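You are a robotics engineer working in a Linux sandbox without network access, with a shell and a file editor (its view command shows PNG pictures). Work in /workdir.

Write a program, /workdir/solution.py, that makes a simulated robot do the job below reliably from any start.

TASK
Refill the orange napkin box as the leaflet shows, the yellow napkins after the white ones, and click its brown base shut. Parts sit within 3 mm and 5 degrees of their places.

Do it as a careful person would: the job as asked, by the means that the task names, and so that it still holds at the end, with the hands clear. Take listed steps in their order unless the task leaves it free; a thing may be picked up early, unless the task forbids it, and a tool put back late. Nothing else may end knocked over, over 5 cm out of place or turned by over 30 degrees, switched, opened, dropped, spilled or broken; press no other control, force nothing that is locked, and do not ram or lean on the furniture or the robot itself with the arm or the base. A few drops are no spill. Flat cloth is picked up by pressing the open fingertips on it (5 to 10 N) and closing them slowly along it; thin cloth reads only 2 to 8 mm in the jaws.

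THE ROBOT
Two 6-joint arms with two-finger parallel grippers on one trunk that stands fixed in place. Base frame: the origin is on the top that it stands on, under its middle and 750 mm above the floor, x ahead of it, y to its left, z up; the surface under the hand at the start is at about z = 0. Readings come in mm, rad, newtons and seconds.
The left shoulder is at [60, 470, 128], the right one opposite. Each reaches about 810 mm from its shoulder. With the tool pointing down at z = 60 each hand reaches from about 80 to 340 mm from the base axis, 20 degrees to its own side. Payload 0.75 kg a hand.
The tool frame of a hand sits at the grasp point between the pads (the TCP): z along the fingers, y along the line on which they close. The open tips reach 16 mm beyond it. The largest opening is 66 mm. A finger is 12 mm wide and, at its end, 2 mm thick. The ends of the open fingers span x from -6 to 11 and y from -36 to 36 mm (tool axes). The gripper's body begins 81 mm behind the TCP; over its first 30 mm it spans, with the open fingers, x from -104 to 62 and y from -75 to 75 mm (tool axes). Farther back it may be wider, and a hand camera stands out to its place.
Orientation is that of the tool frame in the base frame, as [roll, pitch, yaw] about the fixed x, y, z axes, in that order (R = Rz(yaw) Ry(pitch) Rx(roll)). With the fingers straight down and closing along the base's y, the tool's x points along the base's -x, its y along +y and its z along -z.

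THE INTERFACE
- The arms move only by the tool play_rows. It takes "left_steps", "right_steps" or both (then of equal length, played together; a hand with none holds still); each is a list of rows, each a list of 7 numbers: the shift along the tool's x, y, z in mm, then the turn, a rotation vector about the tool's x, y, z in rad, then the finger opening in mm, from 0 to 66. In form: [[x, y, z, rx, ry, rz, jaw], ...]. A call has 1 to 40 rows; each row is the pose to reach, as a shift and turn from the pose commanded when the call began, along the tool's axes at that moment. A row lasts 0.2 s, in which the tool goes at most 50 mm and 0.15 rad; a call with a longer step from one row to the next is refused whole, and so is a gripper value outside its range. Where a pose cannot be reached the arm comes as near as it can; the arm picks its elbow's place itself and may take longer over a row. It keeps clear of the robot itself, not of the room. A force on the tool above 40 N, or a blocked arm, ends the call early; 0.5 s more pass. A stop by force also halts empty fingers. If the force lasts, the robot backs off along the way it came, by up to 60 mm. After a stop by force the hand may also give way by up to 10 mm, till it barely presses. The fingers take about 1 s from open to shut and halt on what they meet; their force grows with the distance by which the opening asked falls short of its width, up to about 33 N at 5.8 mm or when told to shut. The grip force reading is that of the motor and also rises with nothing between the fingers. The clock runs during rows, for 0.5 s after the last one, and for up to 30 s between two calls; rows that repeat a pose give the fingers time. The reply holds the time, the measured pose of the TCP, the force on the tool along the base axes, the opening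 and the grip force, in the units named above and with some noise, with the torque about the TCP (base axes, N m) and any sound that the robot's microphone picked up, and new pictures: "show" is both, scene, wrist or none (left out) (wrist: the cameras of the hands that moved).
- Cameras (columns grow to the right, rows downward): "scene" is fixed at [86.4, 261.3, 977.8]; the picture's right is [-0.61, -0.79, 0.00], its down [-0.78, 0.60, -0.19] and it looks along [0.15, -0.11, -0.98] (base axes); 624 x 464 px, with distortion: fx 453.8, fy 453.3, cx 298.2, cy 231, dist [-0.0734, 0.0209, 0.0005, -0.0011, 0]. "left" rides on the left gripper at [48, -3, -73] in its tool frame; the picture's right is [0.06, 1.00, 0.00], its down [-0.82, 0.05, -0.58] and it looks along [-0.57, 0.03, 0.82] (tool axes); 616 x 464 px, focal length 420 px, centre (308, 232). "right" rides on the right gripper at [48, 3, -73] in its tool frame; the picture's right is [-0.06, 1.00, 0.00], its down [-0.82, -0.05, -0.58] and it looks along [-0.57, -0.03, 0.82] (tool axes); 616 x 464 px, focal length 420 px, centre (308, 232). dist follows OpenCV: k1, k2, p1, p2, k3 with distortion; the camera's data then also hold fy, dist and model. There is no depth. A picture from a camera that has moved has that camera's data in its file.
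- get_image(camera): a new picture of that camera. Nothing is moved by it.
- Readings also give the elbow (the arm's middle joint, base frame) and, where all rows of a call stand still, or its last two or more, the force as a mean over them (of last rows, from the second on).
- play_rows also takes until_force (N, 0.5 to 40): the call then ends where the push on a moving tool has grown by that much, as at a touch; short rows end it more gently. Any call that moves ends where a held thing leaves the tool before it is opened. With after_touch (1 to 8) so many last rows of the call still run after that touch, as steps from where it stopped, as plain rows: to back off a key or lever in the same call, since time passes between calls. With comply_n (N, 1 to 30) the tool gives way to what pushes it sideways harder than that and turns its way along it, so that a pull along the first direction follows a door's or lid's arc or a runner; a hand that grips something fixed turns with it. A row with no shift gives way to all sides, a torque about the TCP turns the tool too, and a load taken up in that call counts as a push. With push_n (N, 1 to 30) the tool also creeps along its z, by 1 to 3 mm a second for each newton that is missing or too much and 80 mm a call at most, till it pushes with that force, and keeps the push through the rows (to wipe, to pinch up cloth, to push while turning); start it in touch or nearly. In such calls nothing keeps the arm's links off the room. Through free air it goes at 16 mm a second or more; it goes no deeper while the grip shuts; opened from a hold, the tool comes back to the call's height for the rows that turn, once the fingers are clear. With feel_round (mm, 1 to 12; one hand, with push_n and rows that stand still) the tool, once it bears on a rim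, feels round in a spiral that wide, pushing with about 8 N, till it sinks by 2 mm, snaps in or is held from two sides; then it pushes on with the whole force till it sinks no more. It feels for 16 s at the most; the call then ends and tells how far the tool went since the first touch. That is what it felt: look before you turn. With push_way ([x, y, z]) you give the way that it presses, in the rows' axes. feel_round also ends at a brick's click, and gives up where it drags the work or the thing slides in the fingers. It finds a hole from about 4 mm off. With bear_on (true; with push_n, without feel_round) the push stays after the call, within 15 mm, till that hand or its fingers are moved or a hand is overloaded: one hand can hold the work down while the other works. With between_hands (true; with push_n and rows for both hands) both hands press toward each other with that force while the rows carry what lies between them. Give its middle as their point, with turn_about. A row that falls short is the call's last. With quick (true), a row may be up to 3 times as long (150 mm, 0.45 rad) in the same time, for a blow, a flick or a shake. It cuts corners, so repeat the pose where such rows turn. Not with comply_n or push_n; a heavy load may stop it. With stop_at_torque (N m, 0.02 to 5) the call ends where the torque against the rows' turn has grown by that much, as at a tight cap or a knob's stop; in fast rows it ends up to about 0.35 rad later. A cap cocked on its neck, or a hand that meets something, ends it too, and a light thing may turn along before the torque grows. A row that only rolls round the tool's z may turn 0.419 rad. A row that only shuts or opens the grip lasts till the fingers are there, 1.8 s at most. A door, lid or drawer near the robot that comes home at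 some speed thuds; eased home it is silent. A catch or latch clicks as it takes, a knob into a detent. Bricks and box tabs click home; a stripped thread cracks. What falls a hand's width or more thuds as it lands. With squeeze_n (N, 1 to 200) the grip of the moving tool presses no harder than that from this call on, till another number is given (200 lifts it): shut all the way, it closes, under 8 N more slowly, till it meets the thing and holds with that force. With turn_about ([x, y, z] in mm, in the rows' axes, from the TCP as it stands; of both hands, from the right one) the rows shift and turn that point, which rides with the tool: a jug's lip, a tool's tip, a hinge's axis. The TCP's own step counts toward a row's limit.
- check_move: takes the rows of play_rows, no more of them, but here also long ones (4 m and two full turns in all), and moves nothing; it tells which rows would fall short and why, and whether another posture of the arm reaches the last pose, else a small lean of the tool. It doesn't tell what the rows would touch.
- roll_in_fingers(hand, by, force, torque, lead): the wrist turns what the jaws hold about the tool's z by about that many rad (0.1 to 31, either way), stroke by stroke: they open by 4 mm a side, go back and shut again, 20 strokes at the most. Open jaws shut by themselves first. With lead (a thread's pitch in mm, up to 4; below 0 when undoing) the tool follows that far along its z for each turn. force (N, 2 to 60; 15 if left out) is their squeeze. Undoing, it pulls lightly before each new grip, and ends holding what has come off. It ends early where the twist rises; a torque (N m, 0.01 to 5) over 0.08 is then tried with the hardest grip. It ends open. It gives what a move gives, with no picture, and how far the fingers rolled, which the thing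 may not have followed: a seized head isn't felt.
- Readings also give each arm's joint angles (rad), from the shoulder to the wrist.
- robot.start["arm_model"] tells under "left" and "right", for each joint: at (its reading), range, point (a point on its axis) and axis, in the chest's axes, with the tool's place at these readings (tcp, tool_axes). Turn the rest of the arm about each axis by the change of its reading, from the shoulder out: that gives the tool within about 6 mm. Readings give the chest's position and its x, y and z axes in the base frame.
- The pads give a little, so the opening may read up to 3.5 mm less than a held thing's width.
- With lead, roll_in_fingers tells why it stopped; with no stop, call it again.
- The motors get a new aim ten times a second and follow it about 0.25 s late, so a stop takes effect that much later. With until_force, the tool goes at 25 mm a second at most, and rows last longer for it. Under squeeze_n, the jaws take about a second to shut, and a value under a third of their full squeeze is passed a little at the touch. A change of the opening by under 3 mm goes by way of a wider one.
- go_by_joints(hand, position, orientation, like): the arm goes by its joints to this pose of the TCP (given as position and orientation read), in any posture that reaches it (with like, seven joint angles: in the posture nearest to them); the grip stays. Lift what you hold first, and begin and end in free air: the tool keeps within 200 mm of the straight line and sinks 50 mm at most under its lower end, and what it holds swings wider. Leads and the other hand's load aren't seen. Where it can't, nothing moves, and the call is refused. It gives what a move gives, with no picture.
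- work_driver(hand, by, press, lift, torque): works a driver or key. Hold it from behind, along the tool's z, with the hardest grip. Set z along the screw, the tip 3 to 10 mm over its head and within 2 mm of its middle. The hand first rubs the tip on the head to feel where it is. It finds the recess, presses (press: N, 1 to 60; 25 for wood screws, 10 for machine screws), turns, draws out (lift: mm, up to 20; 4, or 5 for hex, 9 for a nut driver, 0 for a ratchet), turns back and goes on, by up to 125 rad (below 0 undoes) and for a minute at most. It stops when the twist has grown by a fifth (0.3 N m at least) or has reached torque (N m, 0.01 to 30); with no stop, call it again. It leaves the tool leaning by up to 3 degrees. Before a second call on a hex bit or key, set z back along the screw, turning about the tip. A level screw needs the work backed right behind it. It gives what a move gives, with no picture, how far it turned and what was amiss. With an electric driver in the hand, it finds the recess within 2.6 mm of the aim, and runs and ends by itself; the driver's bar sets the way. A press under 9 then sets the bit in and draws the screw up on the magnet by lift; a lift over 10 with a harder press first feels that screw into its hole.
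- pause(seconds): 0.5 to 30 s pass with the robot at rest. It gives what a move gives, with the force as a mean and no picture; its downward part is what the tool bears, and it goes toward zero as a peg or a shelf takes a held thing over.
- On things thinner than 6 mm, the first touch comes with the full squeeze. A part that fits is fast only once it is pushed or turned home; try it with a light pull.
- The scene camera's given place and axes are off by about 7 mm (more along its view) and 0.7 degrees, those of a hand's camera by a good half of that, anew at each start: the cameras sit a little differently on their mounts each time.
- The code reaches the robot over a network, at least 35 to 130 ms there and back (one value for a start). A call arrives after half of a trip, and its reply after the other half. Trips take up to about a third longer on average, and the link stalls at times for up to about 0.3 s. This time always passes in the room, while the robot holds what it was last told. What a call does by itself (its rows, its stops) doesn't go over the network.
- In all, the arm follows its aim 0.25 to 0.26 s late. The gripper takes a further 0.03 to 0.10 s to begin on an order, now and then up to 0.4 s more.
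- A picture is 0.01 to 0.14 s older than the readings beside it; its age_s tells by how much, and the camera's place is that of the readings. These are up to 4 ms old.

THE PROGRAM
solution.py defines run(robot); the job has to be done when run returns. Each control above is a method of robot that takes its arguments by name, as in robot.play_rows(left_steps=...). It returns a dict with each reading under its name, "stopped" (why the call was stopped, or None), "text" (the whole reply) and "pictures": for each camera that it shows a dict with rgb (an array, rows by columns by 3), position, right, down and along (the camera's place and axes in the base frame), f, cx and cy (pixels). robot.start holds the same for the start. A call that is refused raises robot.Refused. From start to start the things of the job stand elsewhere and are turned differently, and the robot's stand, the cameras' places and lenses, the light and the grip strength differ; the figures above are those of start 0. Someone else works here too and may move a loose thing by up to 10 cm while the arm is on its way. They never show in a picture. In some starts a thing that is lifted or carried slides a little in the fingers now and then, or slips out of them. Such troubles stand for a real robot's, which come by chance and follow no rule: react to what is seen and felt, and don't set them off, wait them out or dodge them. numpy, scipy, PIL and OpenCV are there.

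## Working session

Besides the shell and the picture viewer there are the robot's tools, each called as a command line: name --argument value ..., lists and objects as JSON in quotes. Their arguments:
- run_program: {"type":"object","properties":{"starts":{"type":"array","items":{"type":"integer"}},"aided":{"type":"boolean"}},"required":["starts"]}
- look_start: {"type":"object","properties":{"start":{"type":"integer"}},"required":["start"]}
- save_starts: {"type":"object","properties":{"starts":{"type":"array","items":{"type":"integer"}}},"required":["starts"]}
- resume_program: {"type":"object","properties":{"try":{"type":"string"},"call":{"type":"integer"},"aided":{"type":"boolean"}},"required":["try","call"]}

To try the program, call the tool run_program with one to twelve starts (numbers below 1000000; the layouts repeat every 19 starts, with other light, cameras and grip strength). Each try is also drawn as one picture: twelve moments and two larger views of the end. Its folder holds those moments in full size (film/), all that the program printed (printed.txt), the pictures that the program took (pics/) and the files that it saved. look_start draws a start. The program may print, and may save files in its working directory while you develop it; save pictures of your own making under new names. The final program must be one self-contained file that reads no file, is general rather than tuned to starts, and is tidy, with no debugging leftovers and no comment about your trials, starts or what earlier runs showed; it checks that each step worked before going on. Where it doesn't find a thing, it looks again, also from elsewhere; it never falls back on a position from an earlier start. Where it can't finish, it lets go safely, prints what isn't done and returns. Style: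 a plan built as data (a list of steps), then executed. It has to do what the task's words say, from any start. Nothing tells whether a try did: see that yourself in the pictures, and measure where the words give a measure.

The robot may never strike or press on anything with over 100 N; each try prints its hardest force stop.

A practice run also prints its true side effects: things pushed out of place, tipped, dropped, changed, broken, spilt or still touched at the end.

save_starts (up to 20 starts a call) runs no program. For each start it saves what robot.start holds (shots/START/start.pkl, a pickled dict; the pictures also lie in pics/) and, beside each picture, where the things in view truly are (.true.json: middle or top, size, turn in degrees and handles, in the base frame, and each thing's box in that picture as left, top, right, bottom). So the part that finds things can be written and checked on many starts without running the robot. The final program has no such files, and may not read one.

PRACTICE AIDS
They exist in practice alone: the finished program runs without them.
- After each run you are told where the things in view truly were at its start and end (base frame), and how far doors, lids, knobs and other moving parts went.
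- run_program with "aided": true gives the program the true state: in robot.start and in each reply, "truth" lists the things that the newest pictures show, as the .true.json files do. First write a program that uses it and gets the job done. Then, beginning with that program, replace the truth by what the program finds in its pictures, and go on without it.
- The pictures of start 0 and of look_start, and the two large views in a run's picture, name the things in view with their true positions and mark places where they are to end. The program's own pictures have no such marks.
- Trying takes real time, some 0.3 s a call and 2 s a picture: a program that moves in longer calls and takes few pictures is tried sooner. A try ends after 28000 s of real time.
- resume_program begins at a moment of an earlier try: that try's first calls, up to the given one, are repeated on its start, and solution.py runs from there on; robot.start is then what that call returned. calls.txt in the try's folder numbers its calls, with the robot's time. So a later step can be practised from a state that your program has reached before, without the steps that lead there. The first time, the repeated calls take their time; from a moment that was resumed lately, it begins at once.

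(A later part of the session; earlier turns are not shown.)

run_program --starts '[500,501,502,503,504,505,506,507,508,509,510,511]'

```text
start 500: the program ran to its end; ended at 337 s after 185 calls; force stops 0; side effects: none; picture: runs/032_start500/film.png
truly, at the start (base frame, mm): orange napkin box middle [270.0, -95.0, 30.0], turned 35.0 degrees; white napkin wad middle [334.0, 432.0, 61.0], turned -97.0 degrees; white napkin wad middle [329.0, 384.0, 61.0], turned -97.0 degrees; yellow napkin wad middle [324.0, 336.0, 61.0], turned -97.0 degrees; lifter plate middle [344.0, 216.0, 15.0], turned 10.0 degrees; brown snap base middle [301.0, 102.0, 36.0], turned -96.0 degrees; napkin box leaflet middle [530.0, 44.0, 133.0], turned -93.0 degrees; refill board middle [315.0, 243.0, 19.0], turned -96.0 degrees; standing paper napkin middle [349.0, -290.0, 90.0], its own corners [[348.0, -258.0, 40.0], [353.0, -322.0, 40.0], [355.0, -332.0, 138.0], [342.0, -248.0, 138.0]], 8% lying open; full napkin box middle [350.0, -290.0, 35.0], turned -82.0 degrees; boxed napkin stack middle [350.0, -290.0, 22.0]; full napkin box base middle [350.0, -290.0, 7.0], turned -82.0 degrees; napkin box base middle [501.0, 403.0, 7.0], turned -84.0 degrees; pepper shaker middle [580.0, -320.0, 44.0], turned -90.0 degrees; napkin box middle [660.0, 396.0, 30.0], turned -90.0 degrees
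truly, at the end (base frame, mm): orange napkin box middle [277.0, -96.0, 30.0], turned 38.0 degrees; lifter plate middle [276.0, -96.0, 51.0], turned -52.0 degrees; brown snap base middle [277.0, -96.0, 58.0], turned -53.0 degrees; standing paper napkin middle [349.0, -290.0, 90.0], its own corners [[348.0, -258.0, 40.0], [353.0, -322.0, 40.0], [355.0, -332.0, 138.0], [342.0, -248.0, 138.0]], 8% lying open; full napkin box middle [350.0, -290.0, 35.0], turned -82.0 degrees; open paper napkin middle [340.0, -530.0, 1.0], its own corners [[243.0, -418.0, 0.0], [228.0, -627.0, 0.0], [437.0, -642.0, 0.0], [452.0, -433.0, 0.0]], 100% lying open; boxed napkin stack middle [350.0, -290.0, 22.0]; full napkin box base middle [350.0, -290.0, 7.0], turned -82.0 degrees; refill board middle [315.0, 243.0, 19.0], turned -96.0 degrees; napkin wrapper middle [288.0, 688.0, 19.0]; napkin box base middle [501.0, 403.0, 7.0], turned -84.0 degrees; sponge middle [560.0, -460.0, 16.0]; pepper shaker middle [580.0, -320.0, 44.0], turned -90.0 degrees; spray bottle middle [590.0, -610.0, 135.0], turned 110.0 degrees; salt shaker middle [570.0, -250.0, 44.0], turned -90.0 degrees
The box is refilled and its base is shut.

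start 501: the program ran to its end; ended at 394 s after 223 calls; force stops 0; side effects: none; picture: runs/032_start501/film.png
truly, at the start (base frame, mm): orange napkin box middle [260.0, -104.0, 30.0], turned 80.0 degrees; white napkin wad middle [262.0, 437.0, 61.0], turned -89.0 degrees; white napkin wad middle [264.0, 389.0, 61.0], turned -89.0 degrees; yellow napkin wad middle [266.0, 341.0, 61.0], turned -89.0 degrees; lifter plate middle [293.0, 250.0, 15.0], turned -123.0 degrees; brown snap base middle [276.0, 106.0, 36.0], turned -88.0 degrees; spray bottle middle [540.0, -610.0, 135.0], turned 110.0 degrees; standing paper napkin middle [299.0, -290.0, 90.0], its own corners [[298.0, -258.0, 40.0], [303.0, -322.0, 40.0], [305.0, -332.0, 138.0], [292.0, -248.0, 138.0]], 8% lying open; sponge middle [510.0, -460.0, 16.0]; refill board middle [270.0, 248.0, 19.0], turned -88.0 degrees; napkin box base middle [448.0, 342.0, 7.0], turned -82.0 degrees; open paper napkin middle [290.0, -530.0, 1.0], its own corners [[193.0, -418.0, 0.0], [178.0, -627.0, 0.0], [387.0, -642.0, 0.0], [402.0, -433.0, 0.0]], 100% lying open; full napkin box middle [300.0, -290.0, 35.0], turned -82.0 degrees; pepper shaker middle [530.0, -320.0, 44.0], turned -90.0 degrees; salt shaker middle [520.0, -250.0, 44.0], turned -90.0 degrees; napkin box middle [606.0, 338.0, 30.0], turned -89.0 degrees
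truly, at the end (base frame, mm): orange napkin box middle [262.0, -107.0, 30.0], turned 81.0 degrees; lifter plate middle [263.0, -106.0, 51.0], turned -99.0 degrees; brown snap base middle [262.0, -107.0, 58.0], turned -99.0 degrees; standing paper napkin middle [299.0, -290.0, 90.0], its own corners [[298.0, -258.0, 40.0], [303.0, -322.0, 40.0], [305.0, -332.0, 138.0], [292.0, -248.0, 138.0]], 8% lying open; full napkin box middle [300.0, -290.0, 35.0], turned -82.0 degrees; boxed napkin stack middle [300.0, -290.0, 22.0]; open paper napkin middle [290.0, -530.0, 1.0], its own corners [[193.0, -418.0, 0.0], [178.0, -627.0, 0.0], [387.0, -642.0, 0.0], [402.0, -433.0, 0.0]], 100% lying open; full napkin box base middle [300.0, -290.0, 7.0], turned -82.0 degrees; refill board middle [270.0, 248.0, 19.0], turned -88.0 degrees; napkin box base middle [448.0, 342.0, 7.0], turned -82.0 degrees; napkin wrapper middle [238.0, 688.0, 19.0]; napkin stack middle [235.0, 696.0, 17.0]; sponge middle [510.0, -460.0, 16.0]; pepper shaker middle [530.0, -320.0, 44.0], turned -90.0 degrees; spray bottle middle [540.0, -610.0, 135.0], turned 110.0 degrees; salt shaker middle [520.0, -250.0, 44.0], turned -90.0 degrees
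The box is refilled and its base is shut.

start 502: the program ran to its end; ended at 364 s after 197 calls; force stops 0; side effects: none; picture: runs/032_start502/film.png
truly, at the start (base frame, mm): orange napkin box middle [227.0, -100.0, 30.0], turned 85.0 degrees; white napkin wad middle [242.0, 412.0, 61.0], turned -85.0 degrees; white napkin wad middle [246.0, 364.0, 61.0], turned -85.0 degrees; yellow napkin wad middle [250.0, 317.0, 61.0], turned -85.0 degrees; lifter plate middle [259.0, 196.0, 15.0], turned 74.0 degrees; brown snap base middle [270.0, 81.0, 36.0], turned -85.0 degrees; napkin box leaflet middle [481.0, 82.0, 133.0], turned -97.0 degrees; standing paper napkin middle [299.0, -290.0, 90.0], its own corners [[298.0, -258.0, 40.0], [303.0, -322.0, 40.0], [305.0, -332.0, 138.0], [292.0, -248.0, 138.0]], 8% lying open; napkin box base middle [446.0, 456.0, 7.0], turned -98.0 degrees; refill board middle [258.0, 223.0, 19.0], turned -85.0 degrees; full napkin box middle [300.0, -290.0, 35.0], turned -82.0 degrees; boxed napkin stack middle [300.0, -290.0, 22.0]; full napkin box base middle [300.0, -290.0, 7.0], turned -82.0 degrees; salt shaker middle [520.0, -250.0, 44.0], turned -90.0 degrees; napkin box middle [597.0, 408.0, 30.0], turned -105.0 degrees; napkin wrapper middle [238.0, 688.0, 19.0]
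truly, at the end (base frame, mm): orange napkin box middle [230.0, -106.0, 30.0], turned 86.0 degrees; lifter plate middle [230.0, -106.0, 51.0], turned 86.0 degrees; brown snap base middle [230.0, -106.0, 58.0], turned -94.0 degrees; standing paper napkin middle [299.0, -290.0, 90.0], its own corners [[298.0, -258.0, 40.0], [303.0, -322.0, 40.0], [305.0, -332.0, 138.0], [292.0, -248.0, 138.0]], 8% lying open; full napkin box middle [300.0, -290.0, 35.0], turned -82.0 degrees; boxed napkin stack middle [300.0, -290.0, 22.0]; open paper napkin middle [290.0, -530.0, 1.0], its own corners [[193.0, -418.0, 0.0], [178.0, -627.0, 0.0], [387.0, -642.0, 0.0], [402.0, -433.0, 0.0]], 100% lying open; full napkin box base middle [300.0, -290.0, 7.0], turned -82.0 degrees; napkin box base middle [446.0, 456.0, 7.0], turned -98.0 degrees; refill board middle [258.0, 223.0, 19.0], turned -85.0 degrees; napkin wrapper middle [238.0, 688.0, 19.0]; napkin stack middle [235.0, 696.0, 17.0]; sponge middle [510.0, -460.0, 16.0]; pepper shaker middle [530.0, -320.0, 44.0], turned -90.0 degrees; spray bottle middle [540.0, -610.0, 135.0], turned 110.0 degrees; salt shaker middle [520.0, -250.0, 44.0], turned -90.0 degrees
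The box is refilled and its base is shut.

start 503: the program ran to its end; ended at 416 s after 231 calls; force stops 0; side effects: none; picture: runs/032_start503/film.png
truly, at the start (base frame, mm): orange napkin box middle [211.0, -47.0, 30.0], turned 10.0 degrees; white napkin wad middle [338.0, 472.0, 61.0], turned -96.0 degrees; white napkin wad middle [331.0, 424.0, 61.0], turned -96.0 degrees; yellow napkin wad middle [323.0, 377.0, 61.0], turned -96.0 degrees; lifter plate middle [234.0, 272.0, 15.0], turned 178.0 degrees; brown snap base middle [285.0, 144.0, 36.0], turned -99.0 degrees; open paper napkin middle [340.0, -480.0, 1.0], its own corners [[243.0, -368.0, 0.0], [228.0, -577.0, 0.0], [437.0, -592.0, 0.0], [452.0, -383.0, 0.0]], 100% lying open; spray bottle middle [590.0, -560.0, 135.0], turned 110.0 degrees; spray bottle trigger middle [603.0, -594.0, 225.0], turned to -0.0 degrees (shut 0.0, open 20.0); sponge middle [560.0, -410.0, 16.0]; standing paper napkin middle [349.0, -240.0, 90.0], its own corners [[348.0, -208.0, 40.0], [353.0, -272.0, 40.0], [355.0, -282.0, 138.0], [342.0, -198.0, 138.0]], 8% lying open; full napkin box middle [350.0, -240.0, 35.0], turned -82.0 degrees; boxed napkin stack middle [350.0, -240.0, 22.0]; full napkin box base middle [350.0, -240.0, 7.0], turned -82.0 degrees; pepper shaker middle [580.0, -270.0, 44.0], turned -90.0 degrees; refill board middle [308.0, 284.0, 19.0], turned -99.0 degrees
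truly, at the end (base frame, mm): orange napkin box middle [216.0, -46.0, 30.0], turned 12.0 degrees; lifter plate middle [217.0, -46.0, 51.0], turned -168.0 degrees; brown snap base middle [216.0, -46.0, 58.0], turned -78.0 degrees; standing paper napkin middle [349.0, -240.0, 90.0], its own corners [[348.0, -208.0, 40.0], [353.0, -272.0, 40.0], [355.0, -282.0, 138.0], [342.0, -198.0, 138.0]], 8% lying open; open paper napkin middle [340.0, -480.0, 1.0], its own corners [[243.0, -368.0, 0.0], [228.0, -577.0, 0.0], [437.0, -592.0, 0.0], [452.0, -383.0, 0.0]], 100% lying open; refill board middle [308.0, 284.0, 19.0], turned -99.0 degrees; full napkin box middle [350.0, -240.0, 35.0], turned -82.0 degrees; boxed napkin stack middle [350.0, -240.0, 22.0]; full napkin box base middle [350.0, -240.0, 7.0], turned -82.0 degrees; napkin box base middle [496.0, 462.0, 7.0], turned -91.0 degrees; napkin wrapper middle [288.0, 738.0, 19.0]; spray bottle trigger middle [603.0, -594.0, 225.0], turned to -0.0 degrees (shut 0.0, open 20.0); sponge middle [560.0, -410.0, 16.0]; spray bottle middle [590.0, -560.0, 135.0], turned 110.0 degrees; pepper shaker middle [580.0, -270.0, 44.0], turned -90.0 degrees
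truly, parts that move: spray bottle trigger turns from 0 (shut) to 20 (open) degrees: -0 at the start, -0 to -0 on the way, -0 at the end
lay the lifter plate on the wads: the lifter plate is no longer where it was
The box is refilled and its base is shut.

start 504: the program ran to its end; ended at 364 s after 204 calls; force stops 0; side effects: none; picture: runs/032_start504/film.png
truly, at the start (base frame, mm): orange napkin box middle [236.0, -81.0, 30.0], turned 66.0 degrees; white napkin wad middle [249.0, 429.0, 61.0], turned -85.0 degrees; white napkin wad middle [252.0, 381.0, 61.0], turned -85.0 degrees; yellow napkin wad middle [255.0, 333.0, 61.0], turned -85.0 degrees; lifter plate middle [217.0, 239.0, 15.0], turned 102.0 degrees; brown snap base middle [267.0, 97.0, 36.0], turned -87.0 degrees; sponge middle [510.0, -460.0, 16.0]; spray bottle middle [540.0, -610.0, 135.0], turned 110.0 degrees; spray bottle trigger middle [553.0, -644.0, 225.0], turned to -0.0 degrees (shut 0.0, open 20.0); standing paper napkin middle [299.0, -290.0, 90.0], its own corners [[298.0, -258.0, 40.0], [303.0, -322.0, 40.0], [305.0, -332.0, 138.0], [292.0, -248.0, 138.0]], 8% lying open; open paper napkin middle [290.0, -530.0, 1.0], its own corners [[193.0, -418.0, 0.0], [178.0, -627.0, 0.0], [387.0, -642.0, 0.0], [402.0, -433.0, 0.0]], 100% lying open; full napkin box middle [300.0, -290.0, 35.0], turned -82.0 degrees; pepper shaker middle [530.0, -320.0, 44.0], turned -90.0 degrees; boxed napkin stack middle [300.0, -290.0, 22.0]; full napkin box base middle [300.0, -290.0, 7.0], turned -82.0 degrees; salt shaker middle [520.0, -250.0, 44.0], turned -90.0 degrees
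truly, at the end (base frame, mm): orange napkin box middle [237.0, -85.0, 30.0], turned 67.0 degrees; lifter plate middle [237.0, -85.0, 51.0], turned 157.0 degrees; brown snap base middle [237.0, -85.0, 58.0], turned -113.0 degrees; standing paper napkin middle [299.0, -290.0, 90.0], its own corners [[298.0, -258.0, 40.0], [303.0, -322.0, 40.0], [305.0, -332.0, 138.0], [292.0, -248.0, 138.0]], 8% lying open; full napkin box middle [300.0, -290.0, 35.0], turned -82.0 degrees; open paper napkin middle [290.0, -530.0, 1.0], its own corners [[193.0, -418.0, 0.0], [178.0, -627.0, 0.0], [387.0, -642.0, 0.0], [402.0, -433.0, 0.0]], 100% lying open; boxed napkin stack middle [300.0, -290.0, 22.0]; full napkin box base middle [300.0, -290.0, 7.0], turned -82.0 degrees; refill board middle [260.0, 239.0, 19.0], turned -87.0 degrees; napkin box base middle [442.0, 426.0, 7.0], turned -87.0 degrees; napkin wrapper middle [238.0, 688.0, 19.0]; napkin stack middle [235.0, 696.0, 17.0]; sponge middle [510.0, -460.0, 16.0]; spray bottle trigger middle [553.0, -644.0, 225.0], turned to -0.0 degrees (shut 0.0, open 20.0); pepper shaker middle [530.0, -320.0, 44.0], turned -90.0 degrees; spray bottle middle [540.0, -610.0, 135.0], turned 110.0 degrees
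truly, parts that move: spray bottle trigger turns from 0 (shut) to 20 (open) degrees: -0 at the start, -0 to -0 on the way, -0 at the end
The box is refilled and its base is shut.

start 505: the program ran to its end; ended at 323 s after 186 calls; force stops 0; side effects: none; picture: runs/032_start505/film.png
truly, at the start (base frame, mm): orange napkin box middle [175.0, -116.0, 30.0], turned -84.0 degrees; white napkin wad middle [249.0, 435.0, 61.0], turned -83.0 degrees; white napkin wad middle [253.0, 387.0, 61.0], turned -83.0 degrees; yellow napkin wad middle [257.0, 339.0, 61.0], turned -83.0 degrees; lifter plate middle [193.0, 239.0, 15.0], turned 128.0 degrees; brown snap base middle [275.0, 104.0, 36.0], turned -86.0 degrees; sponge middle [510.0, -460.0, 16.0]; spray bottle middle [540.0, -610.0, 135.0], turned 110.0 degrees; standing paper napkin middle [299.0, -290.0, 90.0], its own corners [[298.0, -258.0, 40.0], [303.0, -322.0, 40.0], [305.0, -332.0, 138.0], [292.0, -248.0, 138.0]], 8% lying open; open paper napkin middle [290.0, -530.0, 1.0], its own corners [[193.0, -418.0, 0.0], [178.0, -627.0, 0.0], [387.0, -642.0, 0.0], [402.0, -433.0, 0.0]], 100% lying open; full napkin box middle [300.0, -290.0, 35.0], turned -82.0 degrees; pepper shaker middle [530.0, -320.0, 44.0], turned -90.0 degrees; boxed napkin stack middle [300.0, -290.0, 22.0]; full napkin box base middle [300.0, -290.0, 7.0], turned -82.0 degrees; salt shaker middle [520.0, -250.0, 44.0], turned -90.0 degrees; refill board middle [264.0, 246.0, 19.0], turned -86.0 degrees
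truly, at the end (base frame, mm): orange napkin box middle [177.0, -116.0, 30.0], turned -83.0 degrees; brown snap base middle [177.0, -116.0, 58.0], turned -83.0 degrees; standing paper napkin middle [299.0, -290.0, 90.0], its own corners [[298.0, -258.0, 40.0], [303.0, -322.0, 40.0], [305.0, -332.0, 138.0], [292.0, -248.0, 138.0]], 8% lying open; full napkin box middle [300.0, -290.0, 35.0], turned -82.0 degrees; open paper napkin middle [290.0, -530.0, 1.0], its own corners [[193.0, -418.0, 0.0], [178.0, -627.0, 0.0], [387.0, -642.0, 0.0], [402.0, -433.0, 0.0]], 100% lying open; boxed napkin stack middle [300.0, -290.0, 22.0]; full napkin box base middle [300.0, -290.0, 7.0], turned -82.0 degrees; refill board middle [264.0, 246.0, 19.0], turned -86.0 degrees; napkin box base middle [452.0, 376.0, 7.0], turned -86.0 degrees; napkin wrapper middle [238.0, 688.0, 19.0]; napkin stack middle [235.0, 696.0, 17.0]; sponge middle [510.0, -460.0, 16.0]; spray bottle trigger middle [553.0, -644.0, 225.0], turned to -0.0 degrees (shut 0.0, open 20.0); pepper shaker middle [530.0, -320.0, 44.0], turned -90.0 degrees; spray bottle middle [540.0, -610.0, 135.0], turned 110.0 degrees; salt shaker middle [520.0, -250.0, 44.0], turned -90.0 degrees
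truly, parts that move: spray bottle trigger turns from 0 (shut) to 20 (open) degrees: -0 at the start, -0 to -0 on the way, -0 at the end
The box is refilled and its base is shut.

start 506: the program ran to its end; ended at 352 s after 194 calls; force stops 0; side effects: none; picture: runs/032_start506/film.png
truly, at the start (base frame, mm): orange napkin box middle [229.0, -112.0, 30.0], turned 59.0 degrees; white napkin wad middle [289.0, 416.0, 61.0], turned -93.0 degrees; white napkin wad middle [285.0, 368.0, 61.0], turned -93.0 degrees; yellow napkin wad middle [280.0, 320.0, 61.0], turned -93.0 degrees; lifter plate middle [213.0, 227.0, 15.0], turned 144.0 degrees; brown snap base middle [259.0, 85.0, 36.0], turned -95.0 degrees; sponge middle [510.0, -460.0, 16.0]; spray bottle middle [540.0, -610.0, 135.0], turned 110.0 degrees; standing paper napkin middle [299.0, -290.0, 90.0], its own corners [[298.0, -258.0, 40.0], [303.0, -322.0, 40.0], [305.0, -332.0, 138.0], [292.0, -248.0, 138.0]], 8% lying open; open paper napkin middle [290.0, -530.0, 1.0], its own corners [[193.0, -418.0, 0.0], [178.0, -627.0, 0.0], [387.0, -642.0, 0.0], [402.0, -433.0, 0.0]], 100% lying open; full napkin box middle [300.0, -290.0, 35.0], turned -82.0 degrees; pepper shaker middle [530.0, -320.0, 44.0], turned -90.0 degrees; full napkin box base middle [300.0, -290.0, 7.0], turned -82.0 degrees; napkin box base middle [452.0, 424.0, 7.0], turned -91.0 degrees; salt shaker middle [520.0, -250.0, 44.0], turned -90.0 degrees; refill board middle [272.0, 226.0, 19.0], turned -95.0 degrees
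truly, at the end (base frame, mm): orange napkin box middle [229.0, -114.0, 30.0], turned 59.0 degrees; lifter plate middle [230.0, -114.0, 51.0], turned 59.0 degrees; brown snap base middle [229.0, -114.0, 58.0], turned -121.0 degrees; standing paper napkin middle [299.0, -290.0, 90.0], its own corners [[298.0, -258.0, 40.0], [303.0, -322.0, 40.0], [305.0, -332.0, 138.0], [292.0, -248.0, 138.0]], 8% lying open; full napkin box middle [300.0, -290.0, 35.0], turned -82.0 degrees; boxed napkin stack middle [300.0, -290.0, 22.0]; open paper napkin middle [290.0, -530.0, 1.0], its own corners [[193.0, -418.0, 0.0], [178.0, -627.0, 0.0], [387.0, -642.0, 0.0], [402.0, -433.0, 0.0]], 100% lying open; full napkin box base middle [300.0, -290.0, 7.0], turned -82.0 degrees; napkin box base middle [452.0, 424.0, 7.0], turned -91.0 degrees; refill board middle [272.0, 226.0, 19.0], turned -95.0 degrees; napkin wrapper middle [238.0, 688.0, 19.0]; napkin stack middle [235.0, 696.0, 17.0]; sponge middle [510.0, -460.0, 16.0]; pepper shaker middle [530.0, -320.0, 44.0], turned -90.0 degrees; spray bottle middle [540.0, -610.0, 135.0], turned 110.0 degrees; salt shaker middle [520.0, -250.0, 44.0], turned -90.0 degrees
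The box is refilled and its base is shut.

start 507: the program ran to its end; ended at 375 s after 208 calls; force stops 0; side effects: none; picture: runs/032_start507/film.png
truly, at the start (base frame, mm): orange napkin box middle [259.0, -107.0, 30.0], turned -35.0 degrees; white napkin wad middle [244.0, 415.0, 61.0], turned -83.0 degrees; white napkin wad middle [248.0, 367.0, 61.0], turned -83.0 degrees; yellow napkin wad middle [252.0, 319.0, 61.0], turned -83.0 degrees; lifter plate middle [202.0, 192.0, 15.0], turned -66.0 degrees; brown snap base middle [270.0, 84.0, 36.0], turned -85.0 degrees; napkin box leaflet middle [514.0, 29.0, 133.0], turned -95.0 degrees; refill board middle [259.0, 225.0, 19.0], turned -85.0 degrees; standing paper napkin middle [299.0, -290.0, 90.0], its own corners [[298.0, -258.0, 40.0], [303.0, -322.0, 40.0], [305.0, -332.0, 138.0], [292.0, -248.0, 138.0]], 8% lying open; full napkin box middle [300.0, -290.0, 35.0], turned -82.0 degrees; boxed napkin stack middle [300.0, -290.0, 22.0]; salt shaker middle [520.0, -250.0, 44.0], turned -90.0 degrees; full napkin box base middle [300.0, -290.0, 7.0], turned -82.0 degrees; pepper shaker middle [530.0, -320.0, 44.0], turned -90.0 degrees; napkin box base middle [446.0, 399.0, 7.0], turned -92.0 degrees
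truly, at the end (base frame, mm): orange napkin box middle [260.0, -108.0, 30.0], turned -34.0 degrees; lifter plate middle [261.0, -107.0, 51.0], turned -34.0 degrees; brown snap base middle [260.0, -108.0, 58.0], turned -124.0 degrees; standing paper napkin middle [299.0, -290.0, 90.0], its own corners [[298.0, -258.0, 40.0], [303.0, -322.0, 40.0], [305.0, -332.0, 138.0], [292.0, -248.0, 138.0]], 8% lying open; full napkin box middle [300.0, -290.0, 35.0], turned -82.0 degrees; open paper napkin middle [290.0, -530.0, 1.0], its own corners [[193.0, -418.0, 0.0], [178.0, -627.0, 0.0], [387.0, -642.0, 0.0], [402.0, -433.0, 0.0]], 100% lying open; boxed napkin stack middle [300.0, -290.0, 22.0]; full napkin box base middle [300.0, -290.0, 7.0], turned -82.0 degrees; napkin box base middle [446.0, 399.0, 7.0], turned -92.0 degrees; refill board middle [259.0, 225.0, 19.0], turned -85.0 degrees; napkin wrapper middle [238.0, 688.0, 19.0]; napkin stack middle [235.0, 696.0, 17.0]; sponge middle [510.0, -460.0, 16.0]; pepper shaker middle [530.0, -320.0, 44.0], turned -90.0 degrees; spray bottle middle [540.0, -610.0, 135.0], turned 110.0 degrees; salt shaker middle [520.0, -250.0, 44.0], turned -90.0 degrees
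The box is refilled and its base is shut.

start 508: the program ran to its end; ended at 384 s after 207 calls; force stops 0; side effects: none; picture: runs/032_start508/film.png
truly, at the start (base frame, mm): orange napkin box middle [339.0, -72.0, 30.0], turned 67.0 degrees; white napkin wad middle [317.0, 456.0, 61.0], turned -90.0 degrees; white napkin wad middle [318.0, 408.0, 61.0], turned -90.0 degrees; yellow napkin wad middle [318.0, 360.0, 61.0], turned -90.0 degrees; lifter plate middle [341.0, 245.0, 15.0], turned 143.0 degrees; brown snap base middle [321.0, 124.0, 36.0], turned -89.0 degrees; open paper napkin middle [340.0, -480.0, 1.0], its own corners [[243.0, -368.0, 0.0], [228.0, -577.0, 0.0], [437.0, -592.0, 0.0], [452.0, -383.0, 0.0]], 100% lying open; spray bottle middle [590.0, -560.0, 135.0], turned 110.0 degrees; sponge middle [560.0, -410.0, 16.0]; standing paper napkin middle [349.0, -240.0, 90.0], its own corners [[348.0, -208.0, 40.0], [353.0, -272.0, 40.0], [355.0, -282.0, 138.0], [342.0, -198.0, 138.0]], 8% lying open; full napkin box middle [350.0, -240.0, 35.0], turned -82.0 degrees; refill board middle [320.0, 266.0, 19.0], turned -89.0 degrees; napkin box base middle [488.0, 540.0, 7.0], turned -110.0 degrees; full napkin box base middle [350.0, -240.0, 7.0], turned -82.0 degrees; pepper shaker middle [580.0, -270.0, 44.0], turned -90.0 degrees; napkin box middle [627.0, 463.0, 30.0], turned -117.0 degrees
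truly, at the end (base frame, mm): orange napkin box middle [342.0, -73.0, 30.0], turned 68.0 degrees; lifter plate middle [341.0, -74.0, 51.0], turned 159.0 degrees; brown snap base middle [342.0, -73.0, 58.0], turned -112.0 degrees; standing paper napkin middle [349.0, -240.0, 90.0], its own corners [[348.0, -208.0, 40.0], [353.0, -272.0, 40.0], [355.0, -282.0, 138.0], [342.0, -198.0, 138.0]], 8% lying open; open paper napkin middle [340.0, -480.0, 1.0], its own corners [[243.0, -368.0, 0.0], [228.0, -577.0, 0.0], [437.0, -592.0, 0.0], [452.0, -383.0, 0.0]], 100% lying open; full napkin box middle [350.0, -240.0, 35.0], turned -82.0 degrees; refill board middle [319.0, 267.0, 19.0], turned -89.0 degrees; boxed napkin stack middle [350.0, -240.0, 22.0]; full napkin box base middle [350.0, -240.0, 7.0], turned -82.0 degrees; napkin box base middle [488.0, 540.0, 7.0], turned -110.0 degrees; napkin wrapper middle [288.0, 738.0, 19.0]; napkin stack middle [285.0, 746.0, 17.0]; sponge middle [560.0, -410.0, 16.0]; spray bottle middle [590.0, -560.0, 135.0], turned 110.0 degrees; pepper shaker middle [580.0, -270.0, 44.0], turned -90.0 degrees
The box is refilled and its base is shut.

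start 509: the program ran to its end; ended at 336 s after 188 calls; force stops 0; side effects: none; picture: runs/032_start509/film.png
truly, at the start (base frame, mm): orange napkin box middle [254.0, -29.0, 30.0], turned -100.0 degrees; white napkin wad middle [325.0, 481.0, 61.0], turned -93.0 degrees; white napkin wad middle [323.0, 433.0, 61.0], turned -93.0 degrees; yellow napkin wad middle [321.0, 385.0, 61.0], turned -93.0 degrees; lifter plate middle [337.0, 293.0, 15.0], turned -66.0 degrees; brown snap base middle [313.0, 150.0, 36.0], turned -92.0 degrees; open paper napkin middle [340.0, -480.0, 1.0], its own corners [[243.0, -368.0, 0.0], [228.0, -577.0, 0.0], [437.0, -592.0, 0.0], [452.0, -383.0, 0.0]], 100% lying open; spray bottle middle [590.0, -560.0, 135.0], turned 110.0 degrees; spray bottle trigger middle [603.0, -594.0, 225.0], turned to -0.0 degrees (shut 0.0, open 20.0); sponge middle [560.0, -410.0, 16.0]; standing paper napkin middle [349.0, -240.0, 90.0], its own corners [[348.0, -208.0, 40.0], [353.0, -272.0, 40.0], [355.0, -282.0, 138.0], [342.0, -198.0, 138.0]], 8% lying open; full napkin box middle [350.0, -240.0, 35.0], turned -82.0 degrees; boxed napkin stack middle [350.0, -240.0, 22.0]; refill board middle [318.0, 291.0, 19.0], turned -92.0 degrees; full napkin box base middle [350.0, -240.0, 7.0], turned -82.0 degrees; pepper shaker middle [580.0, -270.0, 44.0], turned -90.0 degrees
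truly, at the end (base frame, mm): orange napkin box middle [255.0, -31.0, 30.0], turned -99.0 degrees; lifter plate middle [255.0, -29.0, 51.0], turned -100.0 degrees; brown snap base middle [255.0, -31.0, 58.0], turned -99.0 degrees; standing paper napkin middle [349.0, -240.0, 90.0], its own corners [[348.0, -208.0, 40.0], [353.0, -272.0, 40.0], [355.0, -282.0, 138.0], [342.0, -198.0, 138.0]], 8% lying open; open paper napkin middle [340.0, -480.0, 1.0], its own corners [[243.0, -368.0, 0.0], [228.0, -577.0, 0.0], [437.0, -592.0, 0.0], [452.0, -383.0, 0.0]], 100% lying open; refill board middle [318.0, 291.0, 19.0], turned -92.0 degrees; full napkin box middle [350.0, -240.0, 35.0], turned -82.0 degrees; boxed napkin stack middle [350.0, -240.0, 22.0]; full napkin box base middle [350.0, -240.0, 7.0], turned -82.0 degrees; napkin box base middle [495.0, 433.0, 7.0], turned -86.0 degrees; spray bottle trigger middle [603.0, -594.0, 225.0], turned to -0.0 degrees (shut 0.0, open 20.0); napkin wrapper middle [288.0, 738.0, 19.0]; napkin stack middle [285.0, 746.0, 17.0]; sponge middle [560.0, -410.0, 16.0]; spray bottle middle [590.0, -560.0, 135.0], turned 110.0 degrees; pepper shaker middle [580.0, -270.0, 44.0], turned -90.0 degrees
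truly, parts that move: spray bottle trigger turns from 0 (shut) to 20 (open) degrees: -0 at the start, -0 to -0 on the way, -0 at the end
The box is refilled and its base is shut.

start 510: the program ran to its end; ended at 363 s after 206 calls; force stops 0; side effects: none; picture: runs/032_start510/film.png
truly, at the start (base frame, mm): orange napkin box middle [334.0, -40.0, 30.0], turned -82.0 degrees; white napkin wad middle [325.0, 484.0, 61.0], turned -92.0 degrees; white napkin wad middle [322.0, 436.0, 61.0], turned -92.0 degrees; yellow napkin wad middle [319.0, 389.0, 61.0], turned -92.0 degrees; lifter plate middle [275.0, 283.0, 15.0], turned -80.0 degrees; brown snap base middle [303.0, 153.0, 36.0], turned -94.0 degrees; open paper napkin middle [340.0, -480.0, 1.0], its own corners [[243.0, -368.0, 0.0], [228.0, -577.0, 0.0], [437.0, -592.0, 0.0], [452.0, -383.0, 0.0]], 100% lying open; spray bottle middle [590.0, -560.0, 135.0], turned 110.0 degrees; sponge middle [560.0, -410.0, 16.0]; standing paper napkin middle [349.0, -240.0, 90.0], its own corners [[348.0, -208.0, 40.0], [353.0, -272.0, 40.0], [355.0, -282.0, 138.0], [342.0, -198.0, 138.0]], 8% lying open; full napkin box middle [350.0, -240.0, 35.0], turned -82.0 degrees; boxed napkin stack middle [350.0, -240.0, 22.0]; full napkin box base middle [350.0, -240.0, 7.0], turned -82.0 degrees; pepper shaker middle [580.0, -270.0, 44.0], turned -90.0 degrees; refill board middle [312.0, 295.0, 19.0], turned -94.0 degrees; salt shaker middle [570.0, -200.0, 44.0], turned -90.0 degrees
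truly, at the end (base frame, mm): orange napkin box middle [335.0, -39.0, 30.0], turned -82.0 degrees; lifter plate middle [336.0, -39.0, 51.0], turned -82.0 degrees; brown snap base middle [335.0, -39.0, 58.0], turned -82.0 degrees; standing paper napkin middle [349.0, -240.0, 90.0], its own corners [[348.0, -208.0, 40.0], [353.0, -272.0, 40.0], [355.0, -282.0, 138.0], [342.0, -198.0, 138.0]], 8% lying open; open paper napkin middle [340.0, -480.0, 1.0], its own corners [[243.0, -368.0, 0.0], [228.0, -577.0, 0.0], [437.0, -592.0, 0.0], [452.0, -383.0, 0.0]], 100% lying open; refill board middle [312.0, 295.0, 19.0], turned -94.0 degrees; full napkin box middle [350.0, -240.0, 35.0], turned -82.0 degrees; boxed napkin stack middle [350.0, -240.0, 22.0]; full napkin box base middle [350.0, -240.0, 7.0], turned -82.0 degrees; napkin box base middle [474.0, 459.0, 7.0], turned -87.0 degrees; napkin wrapper middle [288.0, 738.0, 19.0]; sponge middle [560.0, -410.0, 16.0]; napkin stack middle [285.0, 746.0, 17.0]; spray bottle middle [590.0, -560.0, 135.0], turned 110.0 degrees; pepper shaker middle [580.0, -270.0, 44.0], turned -90.0 degrees
The box is refilled and its base is shut.

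start 511: the program ran to its end; ended at 373 s after 208 calls; force stops 0; side effects: none; picture: runs/032_start511/film.png
truly, at the start (base frame, mm): orange napkin box middle [224.0, -131.0, 30.0], turned 79.0 degrees; white napkin wad middle [285.0, 410.0, 61.0], turned -93.0 degrees; white napkin wad middle [283.0, 362.0, 61.0], turned -93.0 degrees; yellow napkin wad middle [281.0, 314.0, 61.0], turned -93.0 degrees; lifter plate middle [278.0, 199.0, 15.0], turned -108.0 degrees; brown snap base middle [270.0, 78.0, 36.0], turned -93.0 degrees; napkin box leaflet middle [503.0, 24.0, 133.0], turned -90.0 degrees; standing paper napkin middle [299.0, -290.0, 90.0], its own corners [[298.0, -258.0, 40.0], [303.0, -322.0, 40.0], [305.0, -332.0, 138.0], [292.0, -248.0, 138.0]], 8% lying open; refill board middle [277.0, 220.0, 19.0], turned -93.0 degrees; full napkin box middle [300.0, -290.0, 35.0], turned -82.0 degrees; boxed napkin stack middle [300.0, -290.0, 22.0]; napkin box base middle [443.0, 370.0, 7.0], turned -87.0 degrees; salt shaker middle [520.0, -250.0, 44.0], turned -90.0 degrees; full napkin box base middle [300.0, -290.0, 7.0], turned -82.0 degrees; pepper shaker middle [530.0, -320.0, 44.0], turned -90.0 degrees; napkin box middle [601.0, 353.0, 30.0], turned -94.0 degrees
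truly, at the end (base frame, mm): orange napkin box middle [225.0, -131.0, 30.0], turned 78.0 degrees; lifter plate middle [225.0, -132.0, 51.0], turned -101.0 degrees; brown snap base middle [225.0, -131.0, 58.0], turned -102.0 degrees; standing paper napkin middle [299.0, -290.0, 90.0], its own corners [[298.0, -258.0, 40.0], [303.0, -322.0, 40.0], [305.0, -332.0, 138.0], [292.0, -248.0, 138.0]], 8% lying open; full napkin box middle [300.0, -290.0, 35.0], turned -82.0 degrees; boxed napkin stack middle [300.0, -290.0, 22.0]; open paper napkin middle [290.0, -530.0, 1.0], its own corners [[193.0, -418.0, 0.0], [178.0, -627.0, 0.0], [387.0, -642.0, 0.0], [402.0, -433.0, 0.0]], 100% lying open; full napkin box base middle [300.0, -290.0, 7.0], turned -82.0 degrees; napkin box base middle [443.0, 370.0, 7.0], turned -87.0 degrees; refill board middle [277.0, 220.0, 19.0], turned -93.0 degrees; napkin wrapper middle [238.0, 688.0, 19.0]; sponge middle [510.0, -460.0, 16.0]; pepper shaker middle [530.0, -320.0, 44.0], turned -90.0 degrees; spray bottle middle [540.0, -610.0, 135.0], turned 110.0 degrees; salt shaker middle [520.0, -250.0, 44.0], turned -90.0 degrees; napkin box middle [601.0, 353.0, 30.0], turned -94.0 degrees
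The box is refilled and its base is shut.
```

View /workdir/runs/032_start503/film.png

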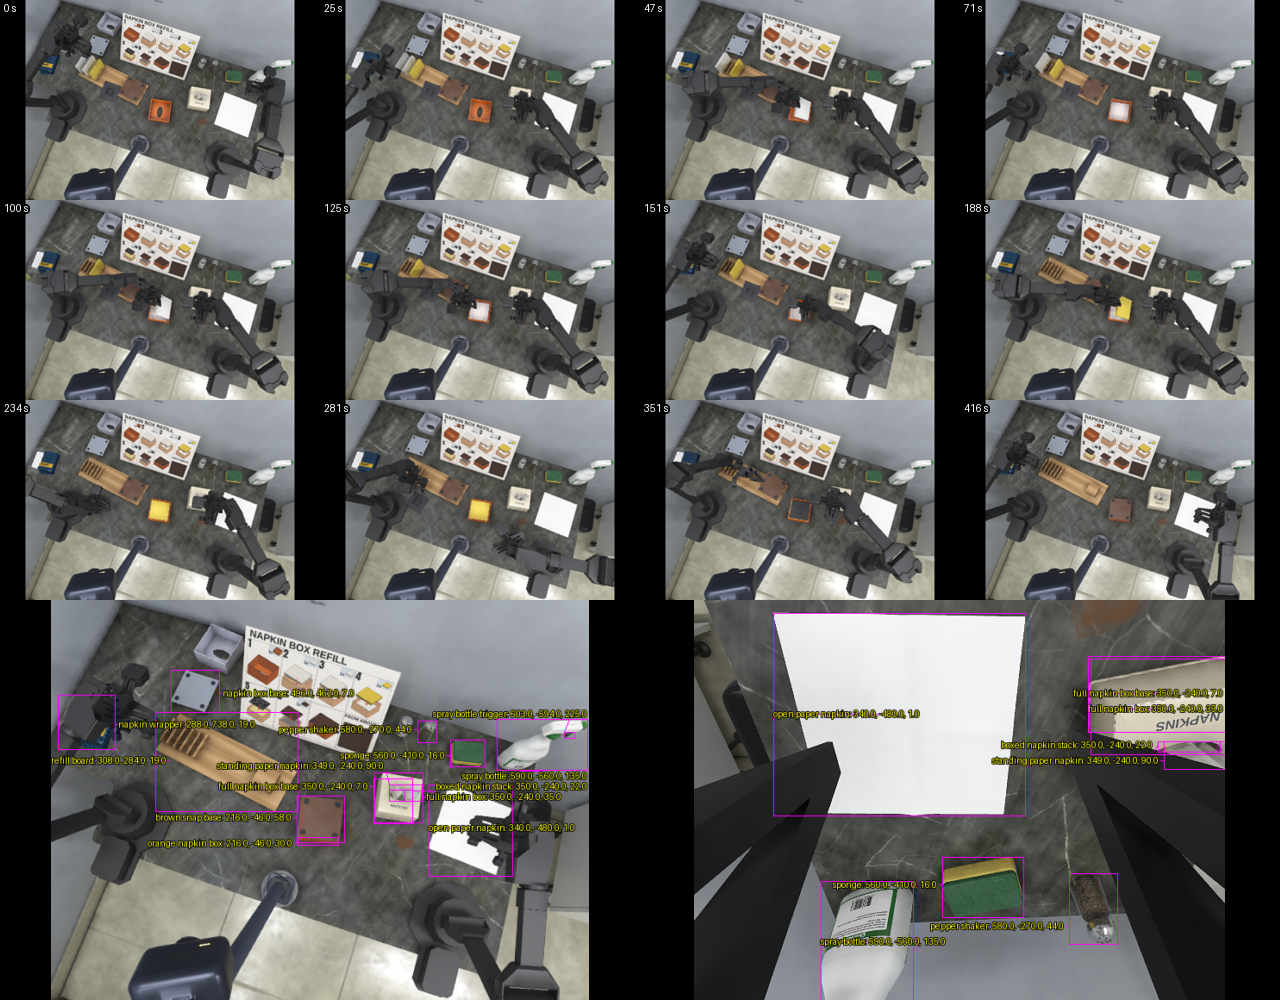

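```bash
cd /workdir; cp solution.py final_032.py; ls runs/032_start503 runs/032_start503/pics | head -100; grep -n "get_image\|go_by" runs/032_start503/calls.txt | sed -n 1,200p | cut -c1-150 | sed -n 45,100p; cat dev/pg.py
```

```text
runs/032_start503:
calls.txt
film
film.png
pics
printed.txt
solution.py

runs/032_start503/pics:
000_left.json
000_left.png
000_right.json
000_right.png
000_scene.json
000_scene.png
006_right.json
006_right.png
010_left.json
010_left.png
013_left.json
013_left.png
017_right.json
017_right.png
021_left.json
021_left.png
033_right.json
033_right.png
036_right.json
036_right.png
038_right.json
038_right.png
042_right.json
042_right.png
049_right.json
049_right.png
055_left.json
055_left.png
059_right.json
059_right.png
062_left.json
062_left.png
073_right.json
073_right.png
075_right.json
075_right.png
078_right.json
078_right.png
080_right.json
080_right.png
084_right.json
084_right.png
088_right.json
088_right.png
094_right.json
094_right.png
109_right.json
109_right.png
114_left.json
114_left.png
117_right.json
117_right.png
121_left.json
121_left.png
131_right.json
131_right.png
133_right.json
133_right.png
135_right.json
135_right.png
139_right.json
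139_right.png
142_right.json
142_right.png
145_right.json
145_right.png
151_right.json
151_right.png
157_left.json
157_left.png
160_right.json
160_right.png
164_left.json
164_left.png
174_right.json
174_right.png
177_left.json
177_left.png
183_scene.json
183_scene.png
186_left.json
186_left.png
189_right.json
189_right.png
193_left.json
193_left.png
202_right.json
202_right.png
204_right.json
204_right.png
206_right.json
111:111 198.0 s get_image
114:114 202.4 s get_image
117:117 206.8 s get_image
122:122 216.7 s get_image
125:125 222.6 s go_by_joints
127:127 224.9 s get_image
128:128 226.9 s go_by_joints
130:130 229.2 s get_image
131:131 231.8 s go_by_joints
133:133 234.5 s get_image
134:134 235.4 s go_by_joints
135:135 236.2 s go_by_joints
138:138 244.2 s go_by_joints
140:140 248.2 s go_by_joints
142:142 250.6 s get_image
143:143 252.2 s go_by_joints
145:145 254.6 s get_image
146:146 259.0 s go_by_joints
148:148 262.7 s go_by_joints
150:150 265.0 s get_image
151:151 267.1 s go_by_joints
153:153 269.4 s get_image
154:154 272.7 s go_by_joints
156:156 275.1 s get_image
157:157 278.1 s go_by_joints
159:159 280.8 s get_image
165:165 295.2 s go_by_joints
167:167 297.6 s get_image
169:169 300.8 s get_image
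171:171 303.8 s get_image
174:174 308.2 s get_image
177:177 312.8 s get_image
181:181 321.2 s get_image
184:184 327.4 s go_by_joints
186:186 329.8 s get_image
187:187 333.0 s go_by_joints
189:189 335.5 s get_image
190:190 338.4 s go_by_joints
192:192 340.7 s get_image
198:198 355.3 s go_by_joints
200:200 357.7 s get_image
202:202 360.4 s get_image
204:204 362.5 s get_image
206:206 364.6 s get_image
208:208 367.0 s get_image
210:210 369.2 s get_image
216:216 381.9 s get_image
218:218 387.8 s go_by_joints
227:227 408.5 s get_image
228:228 409.7 s go_by_joints
230:230 413.7 s go_by_joints
import sys,cv2,numpy as np,glob
# pg.py cols RUN name name ...
cols=int(sys.argv[1]); run=sys.argv[2]; ims=[]
for n in sys.argv[3:]:
    f=glob.glob(f'/workdir/runs/{run}/pics/{n}_*.png')[0] if not n.startswith('f') else glob.glob(f'/workdir/runs/{run}/film/{n[1:]}_*.png')[0]
    im=cv2.imread(f); im=(255*(im/255)**.75).astype(np.uint8); im=cv2.resize(im,(616,464))
    cv2.putText(im,f.split('/')[-1],(5,20),0,.6,(0,255,0),2); ims.append(im)
while len(ims)%cols: ims.append(ims[0]*0)
g=np.vstack([np.hstack(ims[i:i+cols]) for i in range(0,len(ims),cols)])
s=min(1,1600/g.shape[1]); cv2.imwrite('/workdir/v/a.png',cv2.resize(g,None,fx=s,fy=s,interpolation=cv2.INTER_AREA))
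```

```bash
cd /workdir; python3 dev/pg.py 3 032_start503 000 157 164 177 183 186 193 202 204; ls runs/032_start503/film; sed -n 118,166p runs/032_start503/calls.txt | cut -c1-160
```

```text
00_0s.png
01_25s.png
02_47s.png
03_71s.png
04_100s.png
05_125s.png
06_151s.png
07_188s.png
08_234s.png
09_281s.png
10_351s.png
11_416s.png
118 208.5 s play_rows
119 211.5 s play_rows
120 214.4 s play_rows
121 216.6 s play_rows
122 216.7 s get_image
123 218.3 s play_rows
124 220.7 s play_rows
125 222.6 s go_by_joints
126 224.8 s play_rows
127 224.9 s get_image
128 226.9 s go_by_joints
129 229.1 s play_rows
130 229.2 s get_image
131 231.8 s go_by_joints
132 234.4 s play_rows
133 234.5 s get_image
134 235.4 s go_by_joints
135 236.2 s go_by_joints
136 239.4 s play_rows
137 241.8 s play_rows
138 244.2 s go_by_joints
139 246.5 s play_rows
140 248.2 s go_by_joints
141 250.5 s play_rows
142 250.6 s get_image
143 252.2 s go_by_joints
144 254.4 s play_rows
145 254.6 s get_image
146 259.0 s go_by_joints
147 261.2 s play_rows
148 262.7 s go_by_joints
149 264.9 s play_rows
150 265.0 s get_image
151 267.1 s go_by_joints
152 269.3 s play_rows
153 269.4 s get_image
154 272.7 s go_by_joints
155 275.0 s play_rows
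156 275.1 s get_image
157 278.1 s go_by_joints
158 280.7 s play_rows
159 280.8 s get_image
160 283.6 s play_rows
161 285.6 s play_rows
162 287.5 s play_rows
163 290.6 s play_rows
164 292.9 s play_rows
165 295.2 s go_by_joints
166 297.5 s play_rows
```

View /workdir/v/a.png

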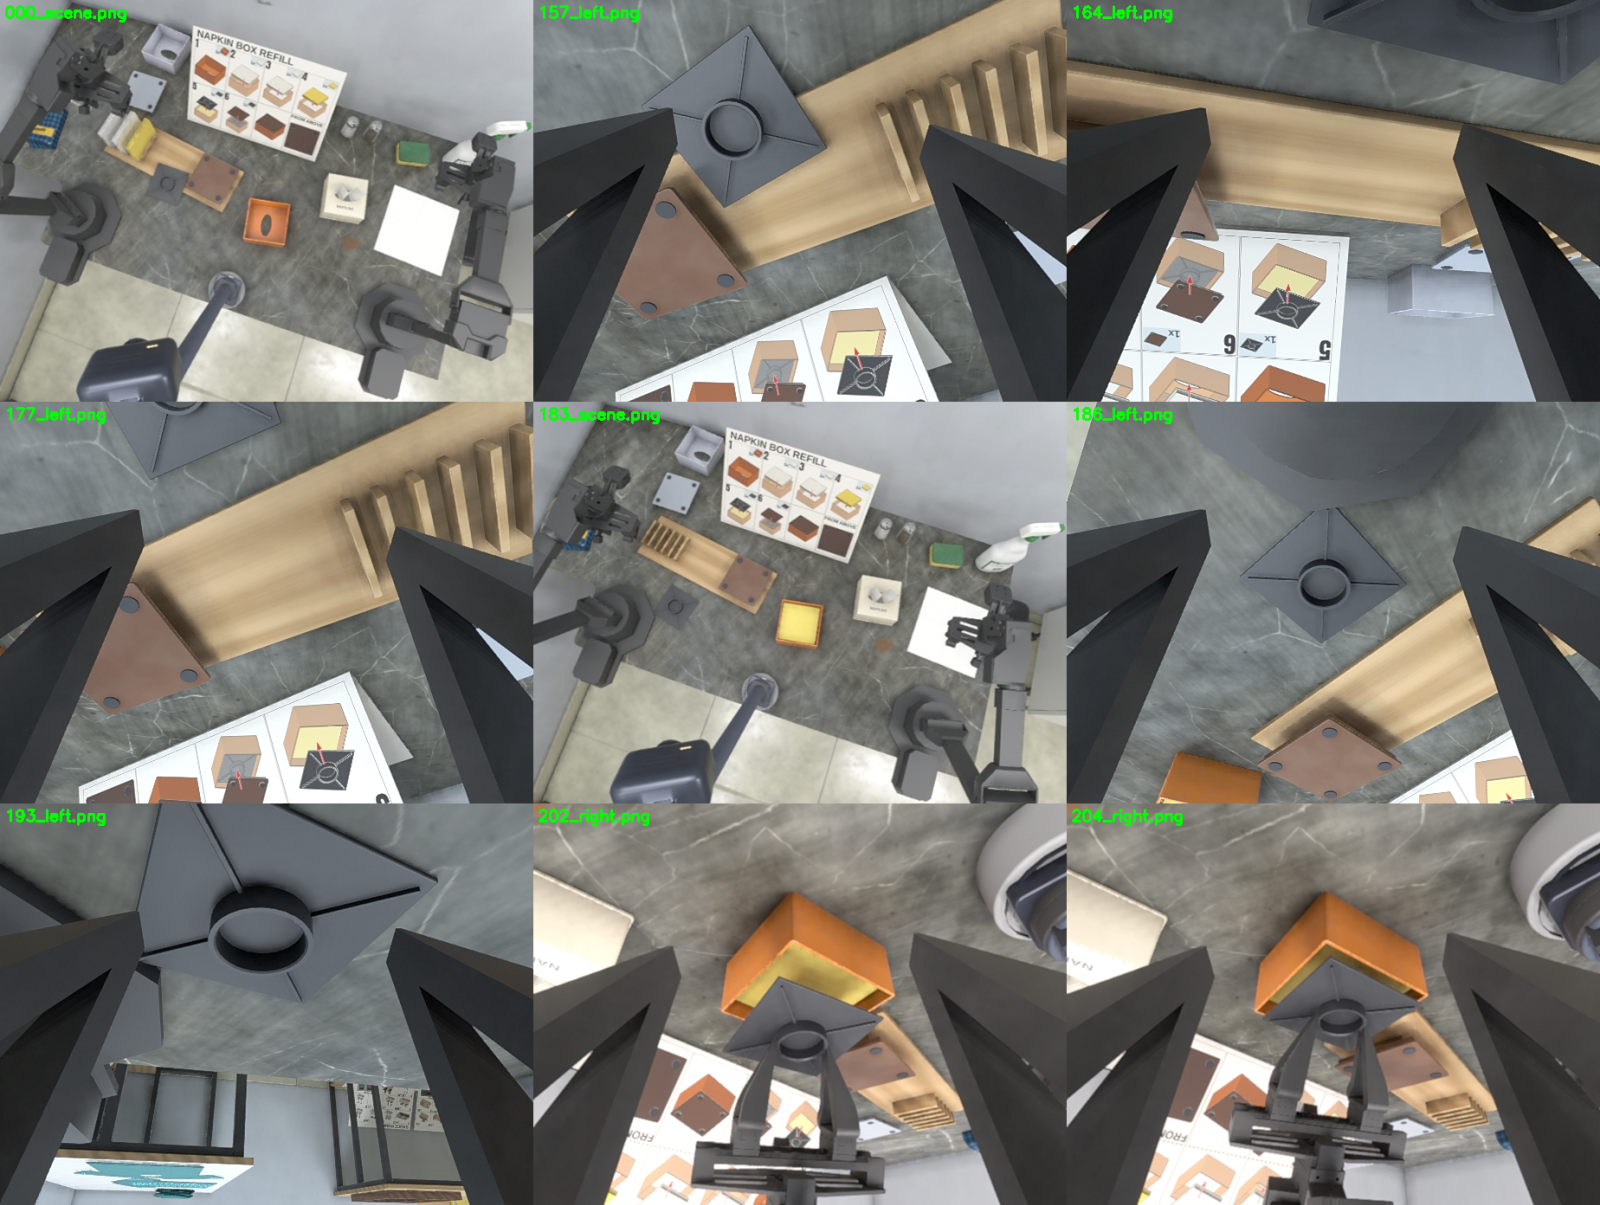

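```bash
cd /workdir; ls runs/032_start505/pics/*.png | xargs -n1 basename | tr '\n' ' '; python3 - <<'E'
import glob,subprocess
p=[f.split('/')[-1][:3] for f in sorted(glob.glob('/workdir/runs/032_start505/pics/*_right.png'))]
print(p)
E
```

```text
000_left.png 000_right.png 000_scene.png 006_right.png 009_left.png 013_left.png 017_right.png 020_left.png 031_right.png 033_right.png 036_right.png 042_right.png 048_left.png 052_right.png 056_left.png 066_right.png 069_right.png 071_right.png 078_right.png 091_right.png 096_left.png 099_right.png 103_left.png 113_right.png 115_right.png 117_right.png 121_right.png 127_right.png 133_left.png 136_right.png 139_left.png 149_right.png 151_right.png 153_right.png 155_right.png 157_right.png 160_right.png 162_right.png 166_right.png 172_left.png 175_right.png 179_left.png 187_right.png 189_right.png 191_right.png 193_right.png 195_right.png 197_right.png 204_right.png 217_right.png ['000', '006', '017', '031', '033', '036', '042', '052', '066', '069', '071', '078', '091', '099', '113', '115', '117', '121', '127', '136', '149', '151', '153', '155', '157', '160', '162', '166', '175', '187', '189', '191', '193', '195', '197', '204', '217']
```

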